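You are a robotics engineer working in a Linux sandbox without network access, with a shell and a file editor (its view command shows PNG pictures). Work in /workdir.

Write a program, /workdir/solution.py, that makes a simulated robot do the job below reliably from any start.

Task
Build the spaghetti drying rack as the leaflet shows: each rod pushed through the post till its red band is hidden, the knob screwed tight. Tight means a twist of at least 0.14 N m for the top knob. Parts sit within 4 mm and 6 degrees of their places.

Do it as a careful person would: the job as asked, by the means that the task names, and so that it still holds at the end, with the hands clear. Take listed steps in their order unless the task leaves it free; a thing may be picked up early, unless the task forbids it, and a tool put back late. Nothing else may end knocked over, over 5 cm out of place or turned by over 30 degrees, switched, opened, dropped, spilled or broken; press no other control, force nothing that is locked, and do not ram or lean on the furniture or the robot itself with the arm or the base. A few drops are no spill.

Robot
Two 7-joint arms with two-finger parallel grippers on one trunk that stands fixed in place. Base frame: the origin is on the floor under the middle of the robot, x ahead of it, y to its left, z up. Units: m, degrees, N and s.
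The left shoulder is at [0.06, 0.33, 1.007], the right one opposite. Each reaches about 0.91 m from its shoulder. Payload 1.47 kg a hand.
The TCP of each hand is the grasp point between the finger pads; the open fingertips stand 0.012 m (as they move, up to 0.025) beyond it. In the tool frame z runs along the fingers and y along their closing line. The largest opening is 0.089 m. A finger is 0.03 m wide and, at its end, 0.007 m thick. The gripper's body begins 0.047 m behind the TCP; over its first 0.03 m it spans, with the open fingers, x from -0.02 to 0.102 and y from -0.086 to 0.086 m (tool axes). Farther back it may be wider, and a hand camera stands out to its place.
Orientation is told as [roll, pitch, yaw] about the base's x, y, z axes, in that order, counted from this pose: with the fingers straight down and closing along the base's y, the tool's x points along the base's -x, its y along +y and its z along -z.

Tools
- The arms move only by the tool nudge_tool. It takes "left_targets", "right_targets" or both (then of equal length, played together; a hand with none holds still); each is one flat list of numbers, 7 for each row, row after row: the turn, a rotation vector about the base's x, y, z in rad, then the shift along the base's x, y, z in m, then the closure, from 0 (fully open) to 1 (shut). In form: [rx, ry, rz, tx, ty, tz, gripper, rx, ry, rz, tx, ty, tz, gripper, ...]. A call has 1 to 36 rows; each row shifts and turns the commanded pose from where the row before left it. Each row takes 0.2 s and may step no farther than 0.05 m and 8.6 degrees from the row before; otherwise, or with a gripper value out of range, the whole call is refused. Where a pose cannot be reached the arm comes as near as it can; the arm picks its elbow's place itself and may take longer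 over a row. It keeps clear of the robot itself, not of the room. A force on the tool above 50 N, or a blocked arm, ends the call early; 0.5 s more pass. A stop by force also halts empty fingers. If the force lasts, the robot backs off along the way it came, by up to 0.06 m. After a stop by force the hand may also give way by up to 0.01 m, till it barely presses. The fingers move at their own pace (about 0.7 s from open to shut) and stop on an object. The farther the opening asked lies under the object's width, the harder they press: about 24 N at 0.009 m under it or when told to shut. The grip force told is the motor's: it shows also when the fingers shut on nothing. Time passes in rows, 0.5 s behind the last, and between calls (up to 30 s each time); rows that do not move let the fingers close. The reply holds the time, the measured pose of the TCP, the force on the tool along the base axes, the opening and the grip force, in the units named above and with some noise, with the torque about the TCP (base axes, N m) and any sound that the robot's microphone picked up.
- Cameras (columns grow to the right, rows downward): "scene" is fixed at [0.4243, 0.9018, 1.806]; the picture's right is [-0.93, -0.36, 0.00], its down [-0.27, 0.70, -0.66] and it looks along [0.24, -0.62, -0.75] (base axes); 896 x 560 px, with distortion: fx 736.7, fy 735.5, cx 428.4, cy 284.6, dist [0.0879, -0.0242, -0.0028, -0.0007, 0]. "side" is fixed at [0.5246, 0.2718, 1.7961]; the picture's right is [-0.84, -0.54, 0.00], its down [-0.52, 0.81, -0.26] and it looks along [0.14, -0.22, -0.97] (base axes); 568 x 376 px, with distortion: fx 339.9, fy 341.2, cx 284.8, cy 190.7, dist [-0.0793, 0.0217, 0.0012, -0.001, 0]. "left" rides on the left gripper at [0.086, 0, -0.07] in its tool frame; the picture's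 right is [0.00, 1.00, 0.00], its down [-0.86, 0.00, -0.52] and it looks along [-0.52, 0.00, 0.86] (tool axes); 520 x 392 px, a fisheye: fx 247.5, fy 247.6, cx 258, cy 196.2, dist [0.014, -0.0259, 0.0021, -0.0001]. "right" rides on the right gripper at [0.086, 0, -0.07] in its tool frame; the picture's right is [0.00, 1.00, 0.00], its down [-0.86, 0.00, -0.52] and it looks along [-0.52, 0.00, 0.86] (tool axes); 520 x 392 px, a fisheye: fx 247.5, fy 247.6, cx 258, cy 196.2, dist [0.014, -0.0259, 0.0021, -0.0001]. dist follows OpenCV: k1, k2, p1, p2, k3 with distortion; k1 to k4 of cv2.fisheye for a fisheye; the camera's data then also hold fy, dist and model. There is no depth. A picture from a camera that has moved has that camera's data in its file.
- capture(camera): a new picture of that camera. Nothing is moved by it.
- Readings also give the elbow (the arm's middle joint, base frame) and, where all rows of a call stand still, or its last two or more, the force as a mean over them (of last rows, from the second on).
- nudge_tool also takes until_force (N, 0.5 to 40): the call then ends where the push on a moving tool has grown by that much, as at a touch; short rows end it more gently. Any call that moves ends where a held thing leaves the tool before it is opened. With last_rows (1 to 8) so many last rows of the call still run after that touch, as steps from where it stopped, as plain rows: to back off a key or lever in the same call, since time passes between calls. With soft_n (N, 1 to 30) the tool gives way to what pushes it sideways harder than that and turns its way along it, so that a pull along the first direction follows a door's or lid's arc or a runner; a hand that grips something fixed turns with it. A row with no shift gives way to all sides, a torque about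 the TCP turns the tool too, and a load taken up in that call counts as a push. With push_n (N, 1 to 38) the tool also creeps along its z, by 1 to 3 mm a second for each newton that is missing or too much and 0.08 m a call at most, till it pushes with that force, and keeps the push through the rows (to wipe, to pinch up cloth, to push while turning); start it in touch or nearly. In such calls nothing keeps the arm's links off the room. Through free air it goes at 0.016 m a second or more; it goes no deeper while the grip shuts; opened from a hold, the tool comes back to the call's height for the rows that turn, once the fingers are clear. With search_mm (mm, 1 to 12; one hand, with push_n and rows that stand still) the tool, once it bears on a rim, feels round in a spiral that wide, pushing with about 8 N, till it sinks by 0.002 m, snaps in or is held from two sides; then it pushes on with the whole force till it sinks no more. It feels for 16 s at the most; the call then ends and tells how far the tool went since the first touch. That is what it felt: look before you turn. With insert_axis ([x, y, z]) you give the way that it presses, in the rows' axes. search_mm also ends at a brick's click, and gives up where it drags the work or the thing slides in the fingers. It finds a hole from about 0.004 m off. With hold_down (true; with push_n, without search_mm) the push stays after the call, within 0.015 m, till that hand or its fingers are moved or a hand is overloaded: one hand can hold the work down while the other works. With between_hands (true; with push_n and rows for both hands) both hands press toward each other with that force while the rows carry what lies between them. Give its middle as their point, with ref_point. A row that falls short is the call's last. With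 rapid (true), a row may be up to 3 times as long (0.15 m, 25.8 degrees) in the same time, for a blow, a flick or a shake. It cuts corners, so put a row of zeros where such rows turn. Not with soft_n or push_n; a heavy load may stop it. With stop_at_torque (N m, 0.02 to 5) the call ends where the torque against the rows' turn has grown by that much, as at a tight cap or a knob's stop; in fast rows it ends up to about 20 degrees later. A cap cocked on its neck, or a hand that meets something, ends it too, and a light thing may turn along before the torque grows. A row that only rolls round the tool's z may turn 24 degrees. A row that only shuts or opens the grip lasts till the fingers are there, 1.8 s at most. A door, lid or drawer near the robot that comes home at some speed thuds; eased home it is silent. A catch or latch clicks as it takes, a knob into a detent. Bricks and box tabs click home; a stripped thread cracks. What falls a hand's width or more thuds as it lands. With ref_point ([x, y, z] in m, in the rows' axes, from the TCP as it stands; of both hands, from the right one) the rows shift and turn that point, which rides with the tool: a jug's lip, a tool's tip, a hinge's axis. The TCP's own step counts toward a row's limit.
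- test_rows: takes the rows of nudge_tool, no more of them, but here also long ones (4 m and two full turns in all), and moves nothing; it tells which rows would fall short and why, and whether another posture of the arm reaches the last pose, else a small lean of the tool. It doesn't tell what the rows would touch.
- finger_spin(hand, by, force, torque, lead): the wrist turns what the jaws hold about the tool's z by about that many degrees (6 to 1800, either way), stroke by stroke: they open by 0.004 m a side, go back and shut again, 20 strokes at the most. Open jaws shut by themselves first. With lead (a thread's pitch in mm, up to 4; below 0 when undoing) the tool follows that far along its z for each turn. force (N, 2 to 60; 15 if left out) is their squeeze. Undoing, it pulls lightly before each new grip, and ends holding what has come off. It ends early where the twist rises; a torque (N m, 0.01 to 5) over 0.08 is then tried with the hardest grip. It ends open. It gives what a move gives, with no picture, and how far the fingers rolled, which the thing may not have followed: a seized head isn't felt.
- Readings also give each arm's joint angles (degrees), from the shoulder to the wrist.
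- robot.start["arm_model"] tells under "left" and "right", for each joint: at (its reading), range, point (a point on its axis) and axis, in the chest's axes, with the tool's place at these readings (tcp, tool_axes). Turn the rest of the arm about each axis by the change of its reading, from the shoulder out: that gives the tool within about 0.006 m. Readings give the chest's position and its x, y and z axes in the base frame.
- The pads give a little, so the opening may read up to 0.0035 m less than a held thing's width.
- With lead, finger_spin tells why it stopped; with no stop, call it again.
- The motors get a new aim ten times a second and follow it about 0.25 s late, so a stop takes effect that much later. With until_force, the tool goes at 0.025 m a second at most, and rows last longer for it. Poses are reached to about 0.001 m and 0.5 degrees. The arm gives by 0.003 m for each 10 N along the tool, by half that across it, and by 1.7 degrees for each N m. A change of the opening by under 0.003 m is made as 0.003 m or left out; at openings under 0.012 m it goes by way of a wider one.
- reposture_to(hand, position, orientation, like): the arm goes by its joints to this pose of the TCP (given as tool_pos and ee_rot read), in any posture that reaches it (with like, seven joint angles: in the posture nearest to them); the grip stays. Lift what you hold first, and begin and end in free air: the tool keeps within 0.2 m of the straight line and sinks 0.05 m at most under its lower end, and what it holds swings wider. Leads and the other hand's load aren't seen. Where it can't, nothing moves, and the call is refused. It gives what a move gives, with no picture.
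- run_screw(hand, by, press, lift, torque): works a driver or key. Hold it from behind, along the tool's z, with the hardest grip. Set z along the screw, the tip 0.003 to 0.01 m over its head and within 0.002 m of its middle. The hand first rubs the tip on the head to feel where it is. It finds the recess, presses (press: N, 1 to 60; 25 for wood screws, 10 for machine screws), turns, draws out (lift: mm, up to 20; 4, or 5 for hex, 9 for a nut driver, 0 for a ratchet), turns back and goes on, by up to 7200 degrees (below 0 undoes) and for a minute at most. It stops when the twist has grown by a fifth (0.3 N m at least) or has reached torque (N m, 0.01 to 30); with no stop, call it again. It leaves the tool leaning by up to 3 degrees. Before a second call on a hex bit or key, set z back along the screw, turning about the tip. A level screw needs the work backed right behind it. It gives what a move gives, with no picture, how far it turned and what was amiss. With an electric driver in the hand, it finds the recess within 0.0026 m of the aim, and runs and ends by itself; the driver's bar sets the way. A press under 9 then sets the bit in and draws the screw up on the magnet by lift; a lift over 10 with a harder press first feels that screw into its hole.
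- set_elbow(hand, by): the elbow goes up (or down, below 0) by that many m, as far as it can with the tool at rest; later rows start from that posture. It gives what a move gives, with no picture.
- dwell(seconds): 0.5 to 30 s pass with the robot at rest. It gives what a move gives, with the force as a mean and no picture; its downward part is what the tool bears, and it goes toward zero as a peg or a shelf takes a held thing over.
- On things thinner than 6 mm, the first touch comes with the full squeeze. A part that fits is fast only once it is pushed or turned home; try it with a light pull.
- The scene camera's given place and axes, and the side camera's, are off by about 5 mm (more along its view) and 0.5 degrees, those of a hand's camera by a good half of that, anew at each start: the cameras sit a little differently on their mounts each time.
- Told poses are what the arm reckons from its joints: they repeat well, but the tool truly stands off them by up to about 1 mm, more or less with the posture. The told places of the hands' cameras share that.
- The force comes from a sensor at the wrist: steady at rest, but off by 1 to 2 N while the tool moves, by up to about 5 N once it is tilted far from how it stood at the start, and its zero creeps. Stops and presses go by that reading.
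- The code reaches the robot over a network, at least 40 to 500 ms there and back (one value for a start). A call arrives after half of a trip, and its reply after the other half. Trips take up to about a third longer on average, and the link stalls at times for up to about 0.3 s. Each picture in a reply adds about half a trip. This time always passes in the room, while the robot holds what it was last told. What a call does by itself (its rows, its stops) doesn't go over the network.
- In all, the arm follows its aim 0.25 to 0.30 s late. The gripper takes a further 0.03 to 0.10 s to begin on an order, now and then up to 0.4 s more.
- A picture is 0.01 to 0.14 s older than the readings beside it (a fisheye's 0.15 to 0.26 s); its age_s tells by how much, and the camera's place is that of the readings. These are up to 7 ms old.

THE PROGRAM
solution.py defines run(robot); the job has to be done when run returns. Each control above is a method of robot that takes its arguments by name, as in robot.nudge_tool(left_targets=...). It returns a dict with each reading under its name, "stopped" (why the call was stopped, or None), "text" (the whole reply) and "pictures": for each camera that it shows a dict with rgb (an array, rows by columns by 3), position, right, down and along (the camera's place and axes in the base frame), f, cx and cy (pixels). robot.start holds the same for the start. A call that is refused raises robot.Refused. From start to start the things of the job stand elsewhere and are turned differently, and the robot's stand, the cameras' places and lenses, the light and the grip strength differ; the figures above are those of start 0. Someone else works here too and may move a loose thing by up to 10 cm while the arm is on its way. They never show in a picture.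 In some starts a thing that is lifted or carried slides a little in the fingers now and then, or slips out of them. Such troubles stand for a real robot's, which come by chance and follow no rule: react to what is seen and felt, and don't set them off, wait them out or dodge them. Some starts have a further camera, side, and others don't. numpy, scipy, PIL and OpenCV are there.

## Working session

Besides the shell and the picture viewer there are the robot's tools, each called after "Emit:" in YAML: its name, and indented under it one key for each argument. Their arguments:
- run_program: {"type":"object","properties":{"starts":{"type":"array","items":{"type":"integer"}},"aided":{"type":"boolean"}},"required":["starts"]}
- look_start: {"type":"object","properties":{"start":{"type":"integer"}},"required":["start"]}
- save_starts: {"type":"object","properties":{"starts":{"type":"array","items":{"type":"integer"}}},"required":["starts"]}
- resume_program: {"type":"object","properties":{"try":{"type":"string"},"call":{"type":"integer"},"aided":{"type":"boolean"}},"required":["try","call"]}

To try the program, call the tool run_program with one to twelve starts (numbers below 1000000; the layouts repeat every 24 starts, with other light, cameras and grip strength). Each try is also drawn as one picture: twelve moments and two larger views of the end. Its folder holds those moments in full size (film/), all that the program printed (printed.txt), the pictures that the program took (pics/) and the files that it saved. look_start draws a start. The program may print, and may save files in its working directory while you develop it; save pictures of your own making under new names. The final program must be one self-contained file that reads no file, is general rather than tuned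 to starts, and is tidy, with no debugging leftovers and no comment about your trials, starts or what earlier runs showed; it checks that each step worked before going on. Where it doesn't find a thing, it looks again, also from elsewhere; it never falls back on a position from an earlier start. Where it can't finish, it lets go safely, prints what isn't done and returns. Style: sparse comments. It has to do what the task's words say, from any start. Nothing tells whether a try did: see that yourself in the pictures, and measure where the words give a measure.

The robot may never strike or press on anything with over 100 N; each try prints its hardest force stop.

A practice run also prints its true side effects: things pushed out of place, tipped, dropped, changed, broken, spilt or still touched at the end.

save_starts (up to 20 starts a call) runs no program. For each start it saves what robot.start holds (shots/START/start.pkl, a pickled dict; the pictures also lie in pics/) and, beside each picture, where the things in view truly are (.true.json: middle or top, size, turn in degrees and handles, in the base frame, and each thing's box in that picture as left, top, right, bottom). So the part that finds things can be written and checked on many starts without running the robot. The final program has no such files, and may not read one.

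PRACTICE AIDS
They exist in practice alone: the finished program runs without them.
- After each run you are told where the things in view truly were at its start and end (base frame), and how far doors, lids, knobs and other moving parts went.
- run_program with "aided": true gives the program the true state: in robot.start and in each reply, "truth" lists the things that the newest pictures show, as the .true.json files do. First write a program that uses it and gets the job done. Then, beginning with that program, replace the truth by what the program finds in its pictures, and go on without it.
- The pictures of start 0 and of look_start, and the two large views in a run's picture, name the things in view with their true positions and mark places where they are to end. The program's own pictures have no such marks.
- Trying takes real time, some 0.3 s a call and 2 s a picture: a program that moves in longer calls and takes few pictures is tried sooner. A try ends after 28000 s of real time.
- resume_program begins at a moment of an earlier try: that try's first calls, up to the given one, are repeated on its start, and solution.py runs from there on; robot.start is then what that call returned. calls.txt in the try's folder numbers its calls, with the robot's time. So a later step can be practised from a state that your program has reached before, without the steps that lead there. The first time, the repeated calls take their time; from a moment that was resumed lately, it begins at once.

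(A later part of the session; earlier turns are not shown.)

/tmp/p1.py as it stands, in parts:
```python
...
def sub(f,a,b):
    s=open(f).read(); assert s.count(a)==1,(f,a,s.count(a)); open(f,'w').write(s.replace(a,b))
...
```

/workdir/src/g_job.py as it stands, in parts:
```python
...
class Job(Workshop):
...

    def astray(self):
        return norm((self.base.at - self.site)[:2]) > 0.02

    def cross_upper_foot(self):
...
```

Emit:
run_program:
  starts: [266,269,270,272,264,265,267,268]
  aided: true

```text
start 266: the program ran to its end; ended at 1345 s after 761 calls; force stops 0; side effects: none; picture: runs/052_start266/film.png
truly, at the start (base frame, m): lower foot middle [0.719, 0.102, 0.754], turned -101.0 degrees; upper foot middle [0.722, 0.329, 0.762], turned 1.0 degrees; rack post middle [0.689, 0.425, 0.766], turned -89.0 degrees; drying rod middle [0.721, -0.115, 0.766], turned -18.0 degrees; drying rod middle [0.712, -0.143, 0.766], turned -18.0 degrees; drying rod middle [0.704, -0.17, 0.766], turned -18.0 degrees; drying rod middle [0.695, -0.198, 0.766], turned -18.0 degrees; drying rod middle [0.686, -0.227, 0.766], turned -18.0 degrees; drying rod middle [0.677, -0.253, 0.766], turned -18.0 degrees; drying rod middle [0.668, -0.281, 0.766], turned -18.0 degrees; drying rod middle [0.659, -0.31, 0.766], turned -18.0 degrees; drying rod middle [0.651, -0.336, 0.766], turned -18.0 degrees; top knob middle [0.547, 0.326, 0.766], turned -179.0 degrees; rod board middle [0.686, -0.226, 0.753], turned -108.0 degrees
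truly, at the end (base frame, m): lower foot middle [0.603, 0.123, 0.754], turned 6.0 degrees; upper foot middle [0.604, 0.123, 0.754], turned 96.0 degrees; rack post middle [0.603, 0.123, 0.903], turned 7.0 degrees; drying rod middle [0.604, 0.122, 0.866], turned -74.0 degrees; drying rod middle [0.604, 0.122, 0.887], turned -54.0 degrees; drying rod middle [0.604, 0.123, 0.908], turned -34.0 degrees; drying rod middle [0.605, 0.123, 0.929], turned -14.0 degrees; drying rod middle [0.604, 0.123, 0.95], turned 6.0 degrees; drying rod middle [0.604, 0.124, 0.971], turned 26.0 degrees; drying rod middle [0.604, 0.124, 0.992], turned 46.0 degrees; drying rod middle [0.604, 0.124, 1.013], turned 66.0 degrees; drying rod middle [0.603, 0.123, 1.034], turned 86.0 degrees; top knob middle [0.603, 0.123, 1.072], turned -169.0 degrees; post board middle [0.689, 0.373, 0.751], turned -89.0 degrees; rod board middle [0.686, -0.226, 0.753], turned -108.0 degrees
truly, parts that move: brown carton left bottom flap turns from 90 (shut) to 0 (open) degrees: 0 at the start, 0 to 0 on the way, 0 at the end; brown carton back bottom flap turns from 90 (shut) to 0 (open) degrees: 0 at the start, 0 to 0 on the way, 0 at the end
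The rack is built and the knob is tight.

start 269: the program ran to its end; ended at 1459 s after 737 calls; force stops 0; side effects: none; picture: runs/052_start269/film.png
truly, at the start (base frame, m): lower foot middle [0.737, -0.006, 0.754], turned -111.0 degrees; upper foot middle [0.73, 0.224, 0.762], turned -1.0 degrees; rack post middle [0.701, 0.321, 0.766], turned -91.0 degrees; drying rod middle [0.733, -0.22, 0.766], turned -13.0 degrees; drying rod middle [0.727, -0.248, 0.766], turned -13.0 degrees; drying rod middle [0.72, -0.276, 0.766], turned -13.0 degrees; drying rod middle [0.714, -0.305, 0.766], turned -13.0 degrees; drying rod middle [0.707, -0.334, 0.766], turned -13.0 degrees; drying rod middle [0.701, -0.361, 0.766], turned -13.0 degrees; drying rod middle [0.695, -0.39, 0.766], turned -13.0 degrees; drying rod middle [0.688, -0.419, 0.766], turned -13.0 degrees; drying rod middle [0.682, -0.446, 0.766], turned -13.0 degrees; top knob middle [0.564, 0.27, 0.766], turned 159.0 degrees; post board middle [0.7, 0.27, 0.751], turned -91.0 degrees
truly, at the end (base frame, m): lower foot middle [0.596, 0.04, 0.754], turned 6.0 degrees; upper foot middle [0.596, 0.04, 0.754], turned 96.0 degrees; rack post middle [0.596, 0.04, 0.903], turned 7.0 degrees; drying rod middle [0.596, 0.039, 0.866], turned -75.0 degrees; drying rod middle [0.596, 0.04, 0.887], turned -55.0 degrees; drying rod middle [0.597, 0.039, 0.908], turned -35.0 degrees; drying rod middle [0.597, 0.04, 0.929], turned -15.0 degrees; drying rod middle [0.597, 0.04, 0.95], turned 5.0 degrees; drying rod middle [0.598, 0.041, 0.971], turned 25.0 degrees; drying rod middle [0.597, 0.04, 0.992], turned 45.0 degrees; drying rod middle [0.597, 0.041, 1.013], turned 65.0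 degrees; drying rod middle [0.596, 0.039, 1.034], turned 86.0 degrees; top knob middle [0.596, 0.04, 1.072], turned 161.0 degrees; rod board middle [0.706, -0.334, 0.753], turned -103.0 degrees; post board middle [0.7, 0.27, 0.751], turned -91.0 degrees
The rack is built and the knob is tight.

start 270: the program ran to its end; ended at 1814 s after 981 calls; force stops 0; side effects: none; picture: runs/052_start270/film.png
truly, at the start (base frame, m): lower foot middle [0.727, 0.044, 0.754], turned -85.0 degrees; upper foot middle [0.729, 0.27, 0.762], turned 1.0 degrees; rack post middle [0.695, 0.366, 0.766], turned -89.0 degrees; drying rod middle [0.728, -0.159, 0.766], turned -2.0 degrees; drying rod middle [0.727, -0.188, 0.766], turned -2.0 degrees; drying rod middle [0.726, -0.217, 0.766], turned -2.0 degrees; drying rod middle [0.725, -0.246, 0.766], turned -2.0 degrees; drying rod middle [0.724, -0.276, 0.766], turned -2.0 degrees; drying rod middle [0.723, -0.304, 0.766], turned -2.0 degrees; drying rod middle [0.722, -0.333, 0.766], turned -2.0 degrees; drying rod middle [0.72, -0.363, 0.766], turned -2.0 degrees; drying rod middle [0.719, -0.391, 0.766], turned -2.0 degrees; top knob middle [0.547, 0.225, 0.766], turned 170.0 degrees; post board middle [0.696, 0.314, 0.751], turned -89.0 degrees
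truly, at the end (base frame, m): lower foot middle [0.599, 0.057, 0.754], turned 180.0 degrees; upper foot middle [0.599, 0.057, 0.754], turned 90.0 degrees; rack post middle [0.599, 0.057, 0.903], turned 1.0 degrees; drying rod middle [0.599, 0.057, 0.866], turned -80.0 degrees; drying rod middle [0.599, 0.057, 0.887], turned -61.0 degrees; drying rod middle [0.6, 0.057, 0.908], turned -40.0 degrees; drying rod middle [0.598, 0.058, 0.929], turned -20.0 degrees; drying rod middle [0.6, 0.057, 0.95], turned 0.0 degrees; drying rod middle [0.599, 0.057, 0.971], turned 20.0 degrees; drying rod middle [0.6, 0.058, 0.992], turned 40.0 degrees; drying rod middle [0.599, 0.057, 1.013], turned 59.0 degrees; drying rod middle [0.599, 0.057, 1.034], turned 80.0 degrees; top knob middle [0.599, 0.057, 1.072], turned 174.0 degrees; post board middle [0.696, 0.314, 0.751], turned -89.0 degrees; rod board middle [0.722, -0.275, 0.753], turned -92.0 degrees
The rack is built and the knob is tight.

start 272: the program ran to its end; ended at 1757 s after 948 calls; force stops 0; side effects: none; picture: runs/052_start272/film.png
truly, at the start (base frame, m): lower foot middle [0.766, 0.075, 0.754], turned -89.0 degrees; upper foot middle [0.782, 0.275, 0.762], turned 0.0 degrees; rack post middle [0.751, 0.371, 0.766], turned -90.0 degrees; drying rod middle [0.748, -0.166, 0.766], turned -13.0 degrees; drying rod middle [0.742, -0.194, 0.766], turned -13.0 degrees; drying rod middle [0.735, -0.223, 0.766], turned -13.0 degrees; drying rod middle [0.728, -0.251, 0.766], turned -13.0 degrees; drying rod middle [0.721, -0.28, 0.766], turned -13.0 degrees; drying rod middle [0.715, -0.307, 0.766], turned -13.0 degrees; drying rod middle [0.708, -0.335, 0.766], turned -13.0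 degrees; drying rod middle [0.701, -0.365, 0.766], turned -13.0 degrees; drying rod middle [0.695, -0.392, 0.766], turned -13.0 degrees; top knob middle [0.607, 0.165, 0.758], turned -42.0 degrees
truly, at the end (base frame, m): lower foot middle [0.596, 0.054, 0.754], turned -177.0 degrees; upper foot middle [0.596, 0.054, 0.754], turned 93.0 degrees; rack post middle [0.596, 0.054, 0.903], turned 4.0 degrees; drying rod middle [0.596, 0.055, 0.866], turned -77.0 degrees; drying rod middle [0.596, 0.055, 0.887], turned -57.0 degrees; drying rod middle [0.596, 0.054, 0.908], turned -37.0 degrees; drying rod middle [0.596, 0.054, 0.929], turned -17.0 degrees; drying rod middle [0.596, 0.054, 0.95], turned 3.0 degrees; drying rod middle [0.597, 0.055, 0.971], turned 23.0 degrees; drying rod middle [0.598, 0.056, 0.992], turned 43.0 degrees; drying rod middle [0.596, 0.055, 1.013], turned 63.0 degrees; drying rod middle [0.596, 0.055, 1.034], turned 84.0 degrees; top knob middle [0.596, 0.054, 1.072], turned -177.0 degrees; rod board middle [0.721, -0.277, 0.753], turned -104.0 degrees; post board middle [0.75, 0.32, 0.751], turned -90.0 degrees
The rack is built and the knob is tight.

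start 264: the program ran to its end; ended at 2014 s after 1021 calls; force stops 0; side effects: none; picture: runs/052_start264/film.png
truly, at the start (base frame, m): lower foot middle [0.714, 0.094, 0.754], turned -84.0 degrees; upper foot middle [0.732, 0.325, 0.762], turned 0.0 degrees; rack post middle [0.701, 0.421, 0.766], turned -90.0 degrees; drying rod middle [0.671, -0.12, 0.766], turned 13.0 degrees; drying rod middle [0.677, -0.148, 0.766], turned 13.0 degrees; drying rod middle [0.684, -0.176, 0.766], turned 13.0 degrees; drying rod middle [0.69, -0.205, 0.766], turned 13.0 degrees; drying rod middle [0.697, -0.234, 0.766], turned 13.0 degrees; drying rod middle [0.703, -0.261, 0.766], turned 13.0 degrees; drying rod middle [0.71, -0.289, 0.766], turned 13.0 degrees; drying rod middle [0.716, -0.319, 0.766], turned 13.0 degrees; drying rod middle [0.723, -0.346, 0.766], turned 13.0 degrees; top knob middle [0.542, 0.214, 0.758], turned 117.0 degrees; rod board middle [0.697, -0.233, 0.753], turned -77.0 degrees; post board middle [0.7, 0.37, 0.751], turned -90.0 degrees
truly, at the end (base frame, m): lower foot middle [0.594, 0.106, 0.754], turned -177.0 degrees; upper foot middle [0.595, 0.106, 0.754], turned 93.0 degrees; rack post middle [0.594, 0.106, 0.903], turned 4.0 degrees; drying rod middle [0.595, 0.106, 0.866], turned -76.0 degrees; drying rod middle [0.594, 0.106, 0.887], turned -57.0 degrees; drying rod middle [0.594, 0.106, 0.908], turned -36.0 degrees; drying rod middle [0.594, 0.106, 0.929], turned -16.0 degrees; drying rod middle [0.594, 0.106, 0.95], turned 4.0 degrees; drying rod middle [0.595, 0.106, 1.034], turned 84.0 degrees; drying rod middle [0.594, 0.106, 0.971], turned 24.0 degrees; drying rod middle [0.595, 0.107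, 0.992], turned 44.0 degrees; drying rod middle [0.595, 0.106, 1.013], turned 65.0 degrees; top knob middle [0.594, 0.106, 1.072], turned 13.0 degrees; rod board middle [0.696, -0.234, 0.753], turned -77.0 degrees; post board middle [0.7, 0.37, 0.751], turned -90.0 degrees
The rack is built and the knob is tight.

start 265: the program ran to its end; ended at 1696 s after 818 calls; force stops 0; side effects: none; picture: runs/052_start265/film.png
truly, at the start (base frame, m): lower foot middle [0.726, 0.093, 0.754], turned -91.0 degrees; upper foot middle [0.761, 0.287, 0.762], turned -11.0 degrees; rack post middle [0.7, 0.421, 0.766], turned -90.0 degrees; drying rod middle [0.72, -0.084, 0.766], turned -3.0 degrees; drying rod middle [0.719, -0.113, 0.766], turned -3.0 degrees; drying rod middle [0.717, -0.142, 0.766], turned -3.0 degrees; drying rod middle [0.716, -0.171, 0.766], turned -3.0 degrees; drying rod middle [0.715, -0.201, 0.766], turned -3.0 degrees; drying rod middle [0.714, -0.229, 0.766], turned -3.0 degrees; drying rod middle [0.712, -0.258, 0.766], turned -3.0 degrees; drying rod middle [0.711, -0.288, 0.766], turned -3.0 degrees; drying rod middle [0.71, -0.316, 0.766], turned -3.0 degrees; top knob middle [0.551, 0.281, 0.766], turned 70.0 degrees
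truly, at the end (base frame, m): lower foot middle [0.594, 0.116, 0.754], turned 2.0 degrees; upper foot middle [0.594, 0.116, 0.754], turned 92.0 degrees; rack post middle [0.594, 0.116, 0.903], turned 2.0 degrees; drying rod middle [0.594, 0.115, 0.866], turned -77.0 degrees; drying rod middle [0.594, 0.115, 0.887], turned -56.0 degrees; drying rod middle [0.594, 0.116, 0.908], turned -36.0 degrees; drying rod middle [0.594, 0.116, 0.929], turned -16.0 degrees; drying rod middle [0.595, 0.116, 0.95], turned 3.0 degrees; drying rod middle [0.594, 0.116, 0.971], turned 22.0 degrees; drying rod middle [0.594, 0.116, 0.992], turned 43.0 degrees; drying rod middle [0.594, 0.115, 1.013], turned 62.0 degrees; drying rod middle [0.594, 0.115, 1.034], turned 82.0 degrees; top knob middle [0.594, 0.116, 1.072], turned 83.0 degrees; post board middle [0.7, 0.37, 0.751], turned -90.0 degrees; rod board middle [0.714, -0.2, 0.753], turned -93.0 degrees
The rack is built and the knob is tight.

start 267: the program ran to its end; ended at 1386 s after 741 calls; force stops 0; side effects: none; picture: runs/052_start267/film.png
truly, at the start (base frame, m): lower foot middle [0.735, 0.121, 0.754], turned -75.0 degrees; upper foot middle [0.726, 0.328, 0.762], turned 3.0 degrees; rack post middle [0.69, 0.423, 0.766], turned -87.0 degrees; drying rod middle [0.742, -0.136, 0.766], turned -11.0 degrees; drying rod middle [0.737, -0.165, 0.766], turned -11.0 degrees; drying rod middle [0.732, -0.193, 0.766], turned -11.0 degrees; drying rod middle [0.726, -0.222, 0.766], turned -11.0 degrees; drying rod middle [0.721, -0.252, 0.766], turned -11.0 degrees; drying rod middle [0.715, -0.279, 0.766], turned -11.0 degrees; drying rod middle [0.71, -0.307, 0.766], turned -11.0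 degrees; drying rod middle [0.705, -0.337, 0.766], turned -11.0 degrees; drying rod middle [0.699, -0.364, 0.766], turned -11.0 degrees; top knob middle [0.524, 0.339, 0.766], turned 123.0 degrees; tumbler middle [0.416, -0.764, 0.674], turned 180.0 degrees
truly, at the end (base frame, m): lower foot middle [0.603, 0.135, 0.754], turned -174.0 degrees; upper foot middle [0.603, 0.135, 0.754], turned 96.0 degrees; rack post middle [0.603, 0.136, 0.903], turned 7.0 degrees; drying rod middle [0.603, 0.135, 0.866], turned -74.0 degrees; drying rod middle [0.603, 0.135, 0.887], turned -54.0 degrees; drying rod middle [0.603, 0.135, 0.908], turned -34.0 degrees; drying rod middle [0.604, 0.135, 0.929], turned -14.0 degrees; drying rod middle [0.605, 0.136, 0.95], turned 6.0 degrees; drying rod middle [0.603, 0.136, 0.971], turned 26.0 degrees; drying rod middle [0.603, 0.136, 0.992], turned 46.0 degrees; drying rod middle [0.603, 0.136, 1.013], turned 66.0 degrees; drying rod middle [0.603, 0.134, 1.034], turned 87.0 degrees; top knob middle [0.603, 0.136, 1.072], turned 126.0 degrees; post board middle [0.692, 0.372, 0.751], turned -87.0 degrees; rod board middle [0.72, -0.251, 0.753], turned -101.0 degrees
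truly, parts that move: brown carton back bottom flap turns from 90 (shut) to 0 (open) degrees: 0 at the start, 0 to 0 on the way, 0 at the end
The rack is built and the knob is tight.

start 268: the program ran to its end; ended at 1321 s after 774 calls; force stops 0; side effects: none; picture: runs/052_start268/film.png
truly, at the start (base frame, m): lower foot middle [0.704, 0.117, 0.754], turned -111.0 degrees; upper foot middle [0.732, 0.325, 0.762], turned 0.0 degrees; rack post middle [0.701, 0.421, 0.766], turned -90.0 degrees; drying rod middle [0.632, -0.151, 0.766], turned 15.0 degrees; drying rod middle [0.639, -0.179, 0.766], turned 15.0 degrees; drying rod middle [0.647, -0.207, 0.766], turned 15.0 degrees; drying rod middle [0.654, -0.235, 0.766], turned 15.0 degrees; drying rod middle [0.662, -0.265, 0.766], turned 15.0 degrees; drying rod middle [0.669, -0.291, 0.766], turned 15.0 degrees; drying rod middle [0.677, -0.319, 0.766], turned 15.0 degrees; drying rod middle [0.685, -0.349, 0.766], turned 15.0 degrees; drying rod middle [0.692, -0.375, 0.766], turned 15.0 degrees; top knob middle [0.534, 0.354, 0.766], turned -74.0 degrees; rod board middle [0.662, -0.264, 0.753], turned -75.0 degrees; post board middle [0.7, 0.37, 0.751], turned -90.0 degrees
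truly, at the end (base frame, m): lower foot middle [0.599, 0.12, 0.754], turned -2.0 degrees; upper foot middle [0.599, 0.12, 0.754], turned 88.0 degrees; rack post middle [0.599, 0.12, 0.903], turned 0.0 degrees; drying rod middle [0.599, 0.12, 0.866], turned -81.0 degrees; drying rod middle [0.599, 0.119, 0.887], turned -61.0 degrees; drying rod middle [0.599, 0.12, 0.908], turned -41.0 degrees; drying rod middle [0.597, 0.12, 0.929], turned -21.0 degrees; drying rod middle [0.601, 0.119, 0.95], turned -1.0 degrees; drying rod middle [0.599, 0.12, 0.971], turned 18.0 degrees; drying rod middle [0.6, 0.12, 0.992], turned 39.0 degrees; drying rod middle [0.598, 0.119, 1.013], turned 58.0 degrees; drying rod middle [0.598, 0.118, 1.034], turned 79.0 degrees; top knob middle [0.599, 0.12, 1.072], turned -71.0 degrees; rod board middle [0.661, -0.265, 0.753], turned -75.0 degrees; post board middle [0.7, 0.37, 0.751], turned -90.0 degrees
The rack is built and the knob is tight.
```

```bash
cd /workdir; for d in runs/052*; do echo "== $d"; grep -a "^Trouble\|^Looking\|^Clearing\|SITE\|flip refused\|^Not done" $d/log.txt | cut -c1-150; done; for d in runs/052*; do echo "== $d"; grep -a -A14 "STEP the upper foot" $d/log.txt | grep -a "feel left 2\|feel left 1\|hold upper\|FLIP" | cut -c1-130 | tail -4; done
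```

```text
== runs/052_start264
Trouble with standing the knob up before the lower foot: the knob is not where it was.
Trouble with rod 6: the right hand did not arrive (stopped in row 9 (right hand): the held thing left the tool; the commanded pose is now the measured
Trouble with rod 9: the fingers met something above the rod.
Trouble with rod 9: the right hand did not arrive (stopped in row 4 (right hand): the held thing left the tool; the commanded pose is now the measured
Trouble with rod 9: the right hand did not arrive (stopped in row 10 (right hand): the held thing left the tool; the commanded pose is now the measure
== runs/052_start265
Trouble with standing the knob up before the lower foot: the knob is not where it was.
  SITE moved
  SITE back
== runs/052_start266
Trouble with the knob: the knob is not where it was.
== runs/052_start267
  SITE moved
Trouble with tightening the knob: the right hand did not arrive (stopped in row 31 (right hand): the arm was blocked; the commanded pose is now the me
== runs/052_start268
== runs/052_start269
  SITE moved
  SITE back
== runs/052_start270
  SITE moved
  SITE back
Trouble with rod 4: the right hand did not arrive (stopped in row 6 (right hand): the held thing left the tool; the commanded pose is now the measured
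Trouble with rod 7: the right hand did not arrive (stopped in row 4 (right hand): the held thing left the tool; the commanded pose is now the measured
Trouble with rod 9: the right hand did not arrive (stopped in row 6 (right hand): the held thing left the tool; the commanded pose is now the measured
== runs/052_start272
  SITE moved
Trouble with rod 2: the right hand did not arrive (stopped in row 6 (right hand): the held thing left the tool; the commanded pose is now the measured
== runs/052_start264
  v39 hold upper foot 0.98 moved [-0.2 -0.1  0.3]mm [-0.   0.1  0.1]deg err [0, 0, -1] w0.0461
  feel left 22 went 16.4 True F[ 0.1 -0.2 -2.4]
  FLIP left [-123, 49, 149, 115, -36, 67, 18] [26, -46, -27, 152, -25, 29, 6]
  FLIP right [-133, 43, 155, 116, -27, 62, 15] [25, -45, -22, 153, -23, 28, 10]
== runs/052_start265
  v39 hold upper foot 0.97 moved [ 0.   0.7 -0. ]mm [ 0.1 -0.2  0.1]deg err [1, 0, 0] w0.046
  feel left 22 went 17.1 True F[-0.3  0.3 -2.4]
  FLIP left [21, -39, -14, 117, -7, 58, -2] [-134, 55, 138, 149, -49, 39, 23]
  FLIP right [-26, -39, 15, 116, 26, 62, -24] [-136, 51, 144, 150, -46, 37, 27]
== runs/052_start266
  v19 hold upper foot 0.99 moved [ 0.1 -0.1  0.3]mm [-0.1  0.  -0. ]deg err [1, -2, 1] w0.046
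  feel left 21 went 16.0 True F[-0.7  0.  -1.8]
  FLIP left [-124, 49, 150, 115, -35, 67, 17] [26, -46, -27, 152, -25, 29, 7]
  FLIP right [-18, -38, 11, 117, 21, 60, -21] [-136, 51, 143, 150, -46, 37, 27]
== runs/052_start267
  v20 hold upper foot 0.98 moved [-0.1  0.2  0.4]mm [0.1 0.3 0.2]deg err [1, -1, 0] w0.0459
  feel left 23 went 17.8 True F[ 0.3 -0.1 -1.7]
  FLIP left [-124, 49, 150, 115, -35, 67, 17] [26, -46, -27, 152, -25, 29, 6]
  FLIP right [-134, 43, 155, 116, -26, 62, 15] [25, -44, -22, 152, -23, 28, 10]
== runs/052_start268
  feel left 22 went 4.5 True F[-0.1 -0.5 -1.8]
  feel left 17 went 1.2 True F[-0.1 -0.2 -1.9]
  v21 hold upper foot 0.98 moved [0.1 0.4 0. ]mm [0.  0.3 0.1]deg err [-1, 1, -2] w0.046
  feel left 23 went 4.7 True F[-0.2 -0.2 -1.7]
== runs/052_start269
  v24 hold upper foot 0.96 moved [ 0.3  0.  -0.3]mm [-0.1  0.   0. ]deg err [-1, 1, -1] w0.046
  feel left 22 went 16.5 True F[ 0.5 -0.1 -2. ]
  FLIP left [-123, 49, 149, 115, -37, 68, 18] [26, -46, -28, 152, -25, 29, 6]
  FLIP right [32, -40, -17, 117, -16, 59, 6] [-136, 51, 143, 151, -46, 36, 26]
== runs/052_start270
  v32 hold upper foot 0.99 moved [ 0.3 -0.  -0.3]mm [-0.1  0.  -0. ]deg err [0, 1, -1] w0.0459
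  feel left 21 went 16.0 True F[-0.3  0.5 -2.2]
  FLIP left [-141, 43, 156, 117, -21, 61, 7] [26, -46, -27, 152, -25, 29, 6]
  FLIP right [-134, 43, 156, 117, -27, 62, 15] [25, -44, -22, 153, -23, 28, 10]
== runs/052_start272
  v33 hold upper foot 0.98 moved [-0.4  0.   0.3]mm [-0.   0.6  0.2]deg err [0, 1, 0] w0.0461
  feel left 22 went 17.3 True F[-0.4  1.  -2.4]
  FLIP left [-121, 50, 149, 115, -38, 68, 19] [26, -46, -27, 153, -25, 29, 7]
  FLIP right [-134, 43, 156, 116, -27, 62, 15] [25, -44, -22, 153, -23, 28, 10]
```

```bash
cd /workdir; grep -a -A34 "STEP the upper foot" runs/052_start268/log.txt | cut -c1-150 | sed '/STEP the post/q'; echo; grep -a -B8 -A14 "was blocked" runs/052_start267/log.txt | cut -c1-260 | head -50; grep -a -l "was blocked" runs/04*/log.txt runs/04*/printed.txt runs/03*/log.txt
```

```text
STEP the upper foot 112.4 call 39
  FLIP left [4, -37, -5, 117, 4, 58, -12] [-135, 55, 139, 150, -49, 39, 24]
  v15 refit upper foot 0.97 [-1.2 -0.2 -0.8]mm [ 0.   0.1 -0.1]deg err [-1, 0, -2]
  v16 refit upper foot 0.98 [ 0.2 -0.1  0.1]mm [-0.   0.2 -0. ]deg err [0, 0, -2]
  feel left 30 went 31.0 False F[-0.4  0.2  0.3]
  v17 hold upper foot 0.97 moved [-0.1 -0.4  0.3]mm [-0.1  0.1  0.3]deg err [0, 1, -2] w0.046
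  v18 hold upper foot 0.97 moved [-0.4  0.3  0.5]mm [ 0.1 -0.1 -0.1]deg err [0, 1, -1] w0.046
  v19 hold upper foot 0.99 moved [-0.   0.4 -0.8]mm [0.1 0.1 0. ]deg err [-1, 1, -2] w0.046
  feel left 22 went 5.8 True F[ 0.2  0.1 -1.9]
  feel left 17 went 0.4 True F[ 0.2 -0.1 -1.9]
  v20 hold upper foot 0.97 moved [-0.3 -0.2 -0.3]mm [0.  0.3 0. ]deg err [-1, 1, -1] w0.046
  feel left 22 went 4.5 True F[-0.1 -0.5 -1.8]
  feel left 17 went 1.2 True F[-0.1 -0.2 -1.9]
  v21 hold upper foot 0.98 moved [0.1 0.4 0. ]mm [0.  0.3 0.1]deg err [-1, 1, -2] w0.046
  feel left 23 went 4.7 True F[-0.2 -0.2 -1.7]
  feel left 18 went 1.2 True F[-0.7  0.1 -1.7]
  v22 hold upper foot 0.97 moved [ 0.2 -0.4 -0.3]mm [-0.   0.1 -0. ]deg err [-1, 1, -2] w0.046
  feel left 22 went 17.1 True F[ 0.2  0.  -1.9]
STEP the post 191.5 call 92

    stud left [-0.3  0.1 -5.1]
    stud right [ 0.3  0.2 -3.8]
  feel left 13 went 9.2 True F[ 0.3 -1.2 -0.7]
  v144 hold knob 0.65 moved [-1.4  0.4  1.5]mm [-0.2  0.  -0. ]deg err [-1, -1, -1] w0.0337
  v144 rack 0.92 [ 0.1 -0.  -0. ]mm [-0. -0.  0.]deg err [0, 0, -1]; 0.78 [-0.1  0.3 -0. ]mm [0.1 0.1 0. ]deg err [0, -1, -3]; tilt 0.2
    stud left [ 0.5 -0.   6.6]
    stud right [0.4 0.2 5.8]
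STEP tightening the knob 1100.2 call 536
  [call 538 nudge_tool t1113.5] stopped in row 31 (right hand): the arm was blocked; the commanded pose is now the measured one 
Trouble with tightening the knob: the right hand did not arrive (stopped in row 31 (right hand): the arm was blocked; the commanded pose is now the measured one).
  repose right True [112, -37, -48, 81, 120, -88, -145] [31, -40, -17, 117, -15, 59, 6]
  feel left 60 went 59.0 False F[ 0.3 -0.4 -0.6]
  v147 rack 0.94 [1.1 0.2 0.2]mm [-0.   0.  -0.1]deg err [1, 0, -1]; 0.73 [ 0.5 -0.3  0.6]mm [ 0.1  0.1 -0.1]deg err [1, -1, -2]; tilt 0.2
  v148 survey [('fee', 0.94, [1, 0, -1]), ('pos', 0.73, [1, -1, -2]), ('kno', 0.88, [-1, -1, -1])] rods 0
STEP tightening the knob 1145.9 call 552
  v150 rack 0.90 [-0.7 -0.3 -0.1]mm [ 0.  -0.   0.2]deg err [0, 0, -1]; 0.87 [-0.1 -0.   0.4]mm [-0.2 -0.2  0.2]deg err [0, -1, -2]; tilt 0.2
  feel right 28 went 28.5 False F[1.8 0.6 0.2]
  feel right 60 went 61.2 False F[2.1 1.  0.1]
  v151 rack 0.93 [-0.6  0.3  0. ]mm [-0.  -0.  -0.2]deg err [0, 0, -1]; 0.80 [ 0.1 -0.6  0.3]mm [-0.1 -0.  -0.2]deg err [0, -1, 0]; tilt 0.2
  [call 565 finger_spin t1223.1]  ['fingers rolled: 720.0', 'strokes: 6']
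  [call 567 finger_spin t1266.5]  ['fingers rolled: 720.0', 'strokes: 5']
  [call 569 finger_spin t1327.9] the twist at the wrist rose to the torque asked for ['fingers rolled: 670.0', 'strokes: 6', 'stopped: the twist at the wrist rose to the torque asked for']
  v153 rack 0.94 [ 1.5 -0.8  0.1]mm [-0. -0.  0.]deg err [1, 0, -1]; 0.70 [-0.9  0.3 -1.7]mm [0.1 0.3 0. ]deg err [0, -1, -2]; tilt 0.1
    stud right [-0.1 -1.  11.8]
```

```bash
cd /workdir; cat > /tmp/e3.py <<'E'
exec(open('/tmp/p1.py').read())
G='src/g_job.py'
sub(G,"""    def astray(self):
""",'''    def astray(self):
        """Whether the feet have been pushed off their site."""
''')
E
python3 /tmp/e3.py; sh dev/mk.sh; cp solution.py final_b.py; cp -r src src_052; md5sum solution.py; awk 'length>120' solution.py; python3 -m pyflakes solution.py 2>&1 | head; python3 -c "import ast;ast.parse(open('solution.py').read())"; grep -n "open(\|pickle\|truth\|#" solution.py | cut -c1-140; diff final_a.py solution.py | grep '^>' | cut -c1-125
```

```text
cd0f83e80399b83a1a054cdb5137e499  solution.py
python3.13: No module named pyflakes
26:# ---------------------------------------------------------------- geometry
107:# ---------------------------------------------------------------- part outlines
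108:# An outline holds rows of: point, tangent, direction off the part, and colour weights that fall in that direction.
392:# ---------------------------------------------------------------- pictures and model fitting
598:# ---------------------------------------------------------------- finding the parts
858:# ---------------------------------------------------------------- arms
1046:# ---------------------------------------------------------------- looking round, picking and placing
1504:# ---------------------------------------------------------------- the job
>         self.came_from[hand], low = (body.pose, opening), rolls(body, body.pose)
>         self.go(hand, shift(z=LOW if low else 0.04) @ self.aim[hand], speed=0.1)
>         if not low:
>             self.check_hold(body)
>     def fit_feet(self, views, feet, others=()):
>         """Fits their height too, as an arm's reckoning shifts with its posture; gives their pose on the table."""
>         for reach in (6, 2):
>             fit(views, [feet], [give(3, (0.1, 0.1, 3))], others, reach)
>         return upright((*feet.at[:2], self.table), azimuth(feet.axis))
> 
>     def astray(self):
>         """Whether the feet have been pushed off their site."""
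>         return norm((self.base.at - self.site)[:2]) > 0.02
> 
>         if self.astray():
>             self.loose, self.built, self.base = self.loose + [self.base], [], None
>             return
>         foot, lower = self.part(UpperFoot), Body(self.base.shape, self.base.pose)
>             return lower.pose @ turn(EZ, flip)
>             standing = self.fit_feet(views, lower, [foot])
>             if lower.score < 0.4:
>                 raise Failed('the lower foot is not where it was')
>             self.base.pose = standing
>         sight()
>         cross.pose = self.fit_feet(views, cross)
>         """Turns the joined feet on the table by the upper one, and slides them to their site."""
>         way = (self.site - self.base.at) * (1, 1, 0)
>         shares = np.linspace(0, 1, int(max(abs(degrees) / 4, norm(way) / 0.006)) + 2)[1:]
>         turns = [frame(s * way) @ turn(EZ, s * degrees, self.base.at) for s in shares]
>         if abs(need) > 22 or self.astray():
>         if not self.reaches(LEFT, self.over_post(ROD_HEADING, 0.04)):
>             self.draw_rack()
>     def raise_knob(self, goal):
>         """Takes the held knob up to the goal well in from the table's edge, over which it could bounce."""
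>         start = self.aim[LEFT]
>         for inset in (0.18, 0.16, 0.14, 0.12):
>             low = shift(x=max(self.table_edge + inset - start[0, 3], 0)) @ start
>             route = [low, at_height(low, goal[2, 3]), goal]
>             if self.is_free(LEFT, [start] + route, 0.012) and self.can_follow(LEFT, route):
>                 return self.go(LEFT, *route, speed=SLOW)
>         self.travel(LEFT, goal, SLOW)
> 
>         self.raise_knob(facing(self.post.pose @ shift(z=POST_H + STUD_H + 0.018), knob.pose, 0))
>             self.site = self.base.at if self.post else self.site
```

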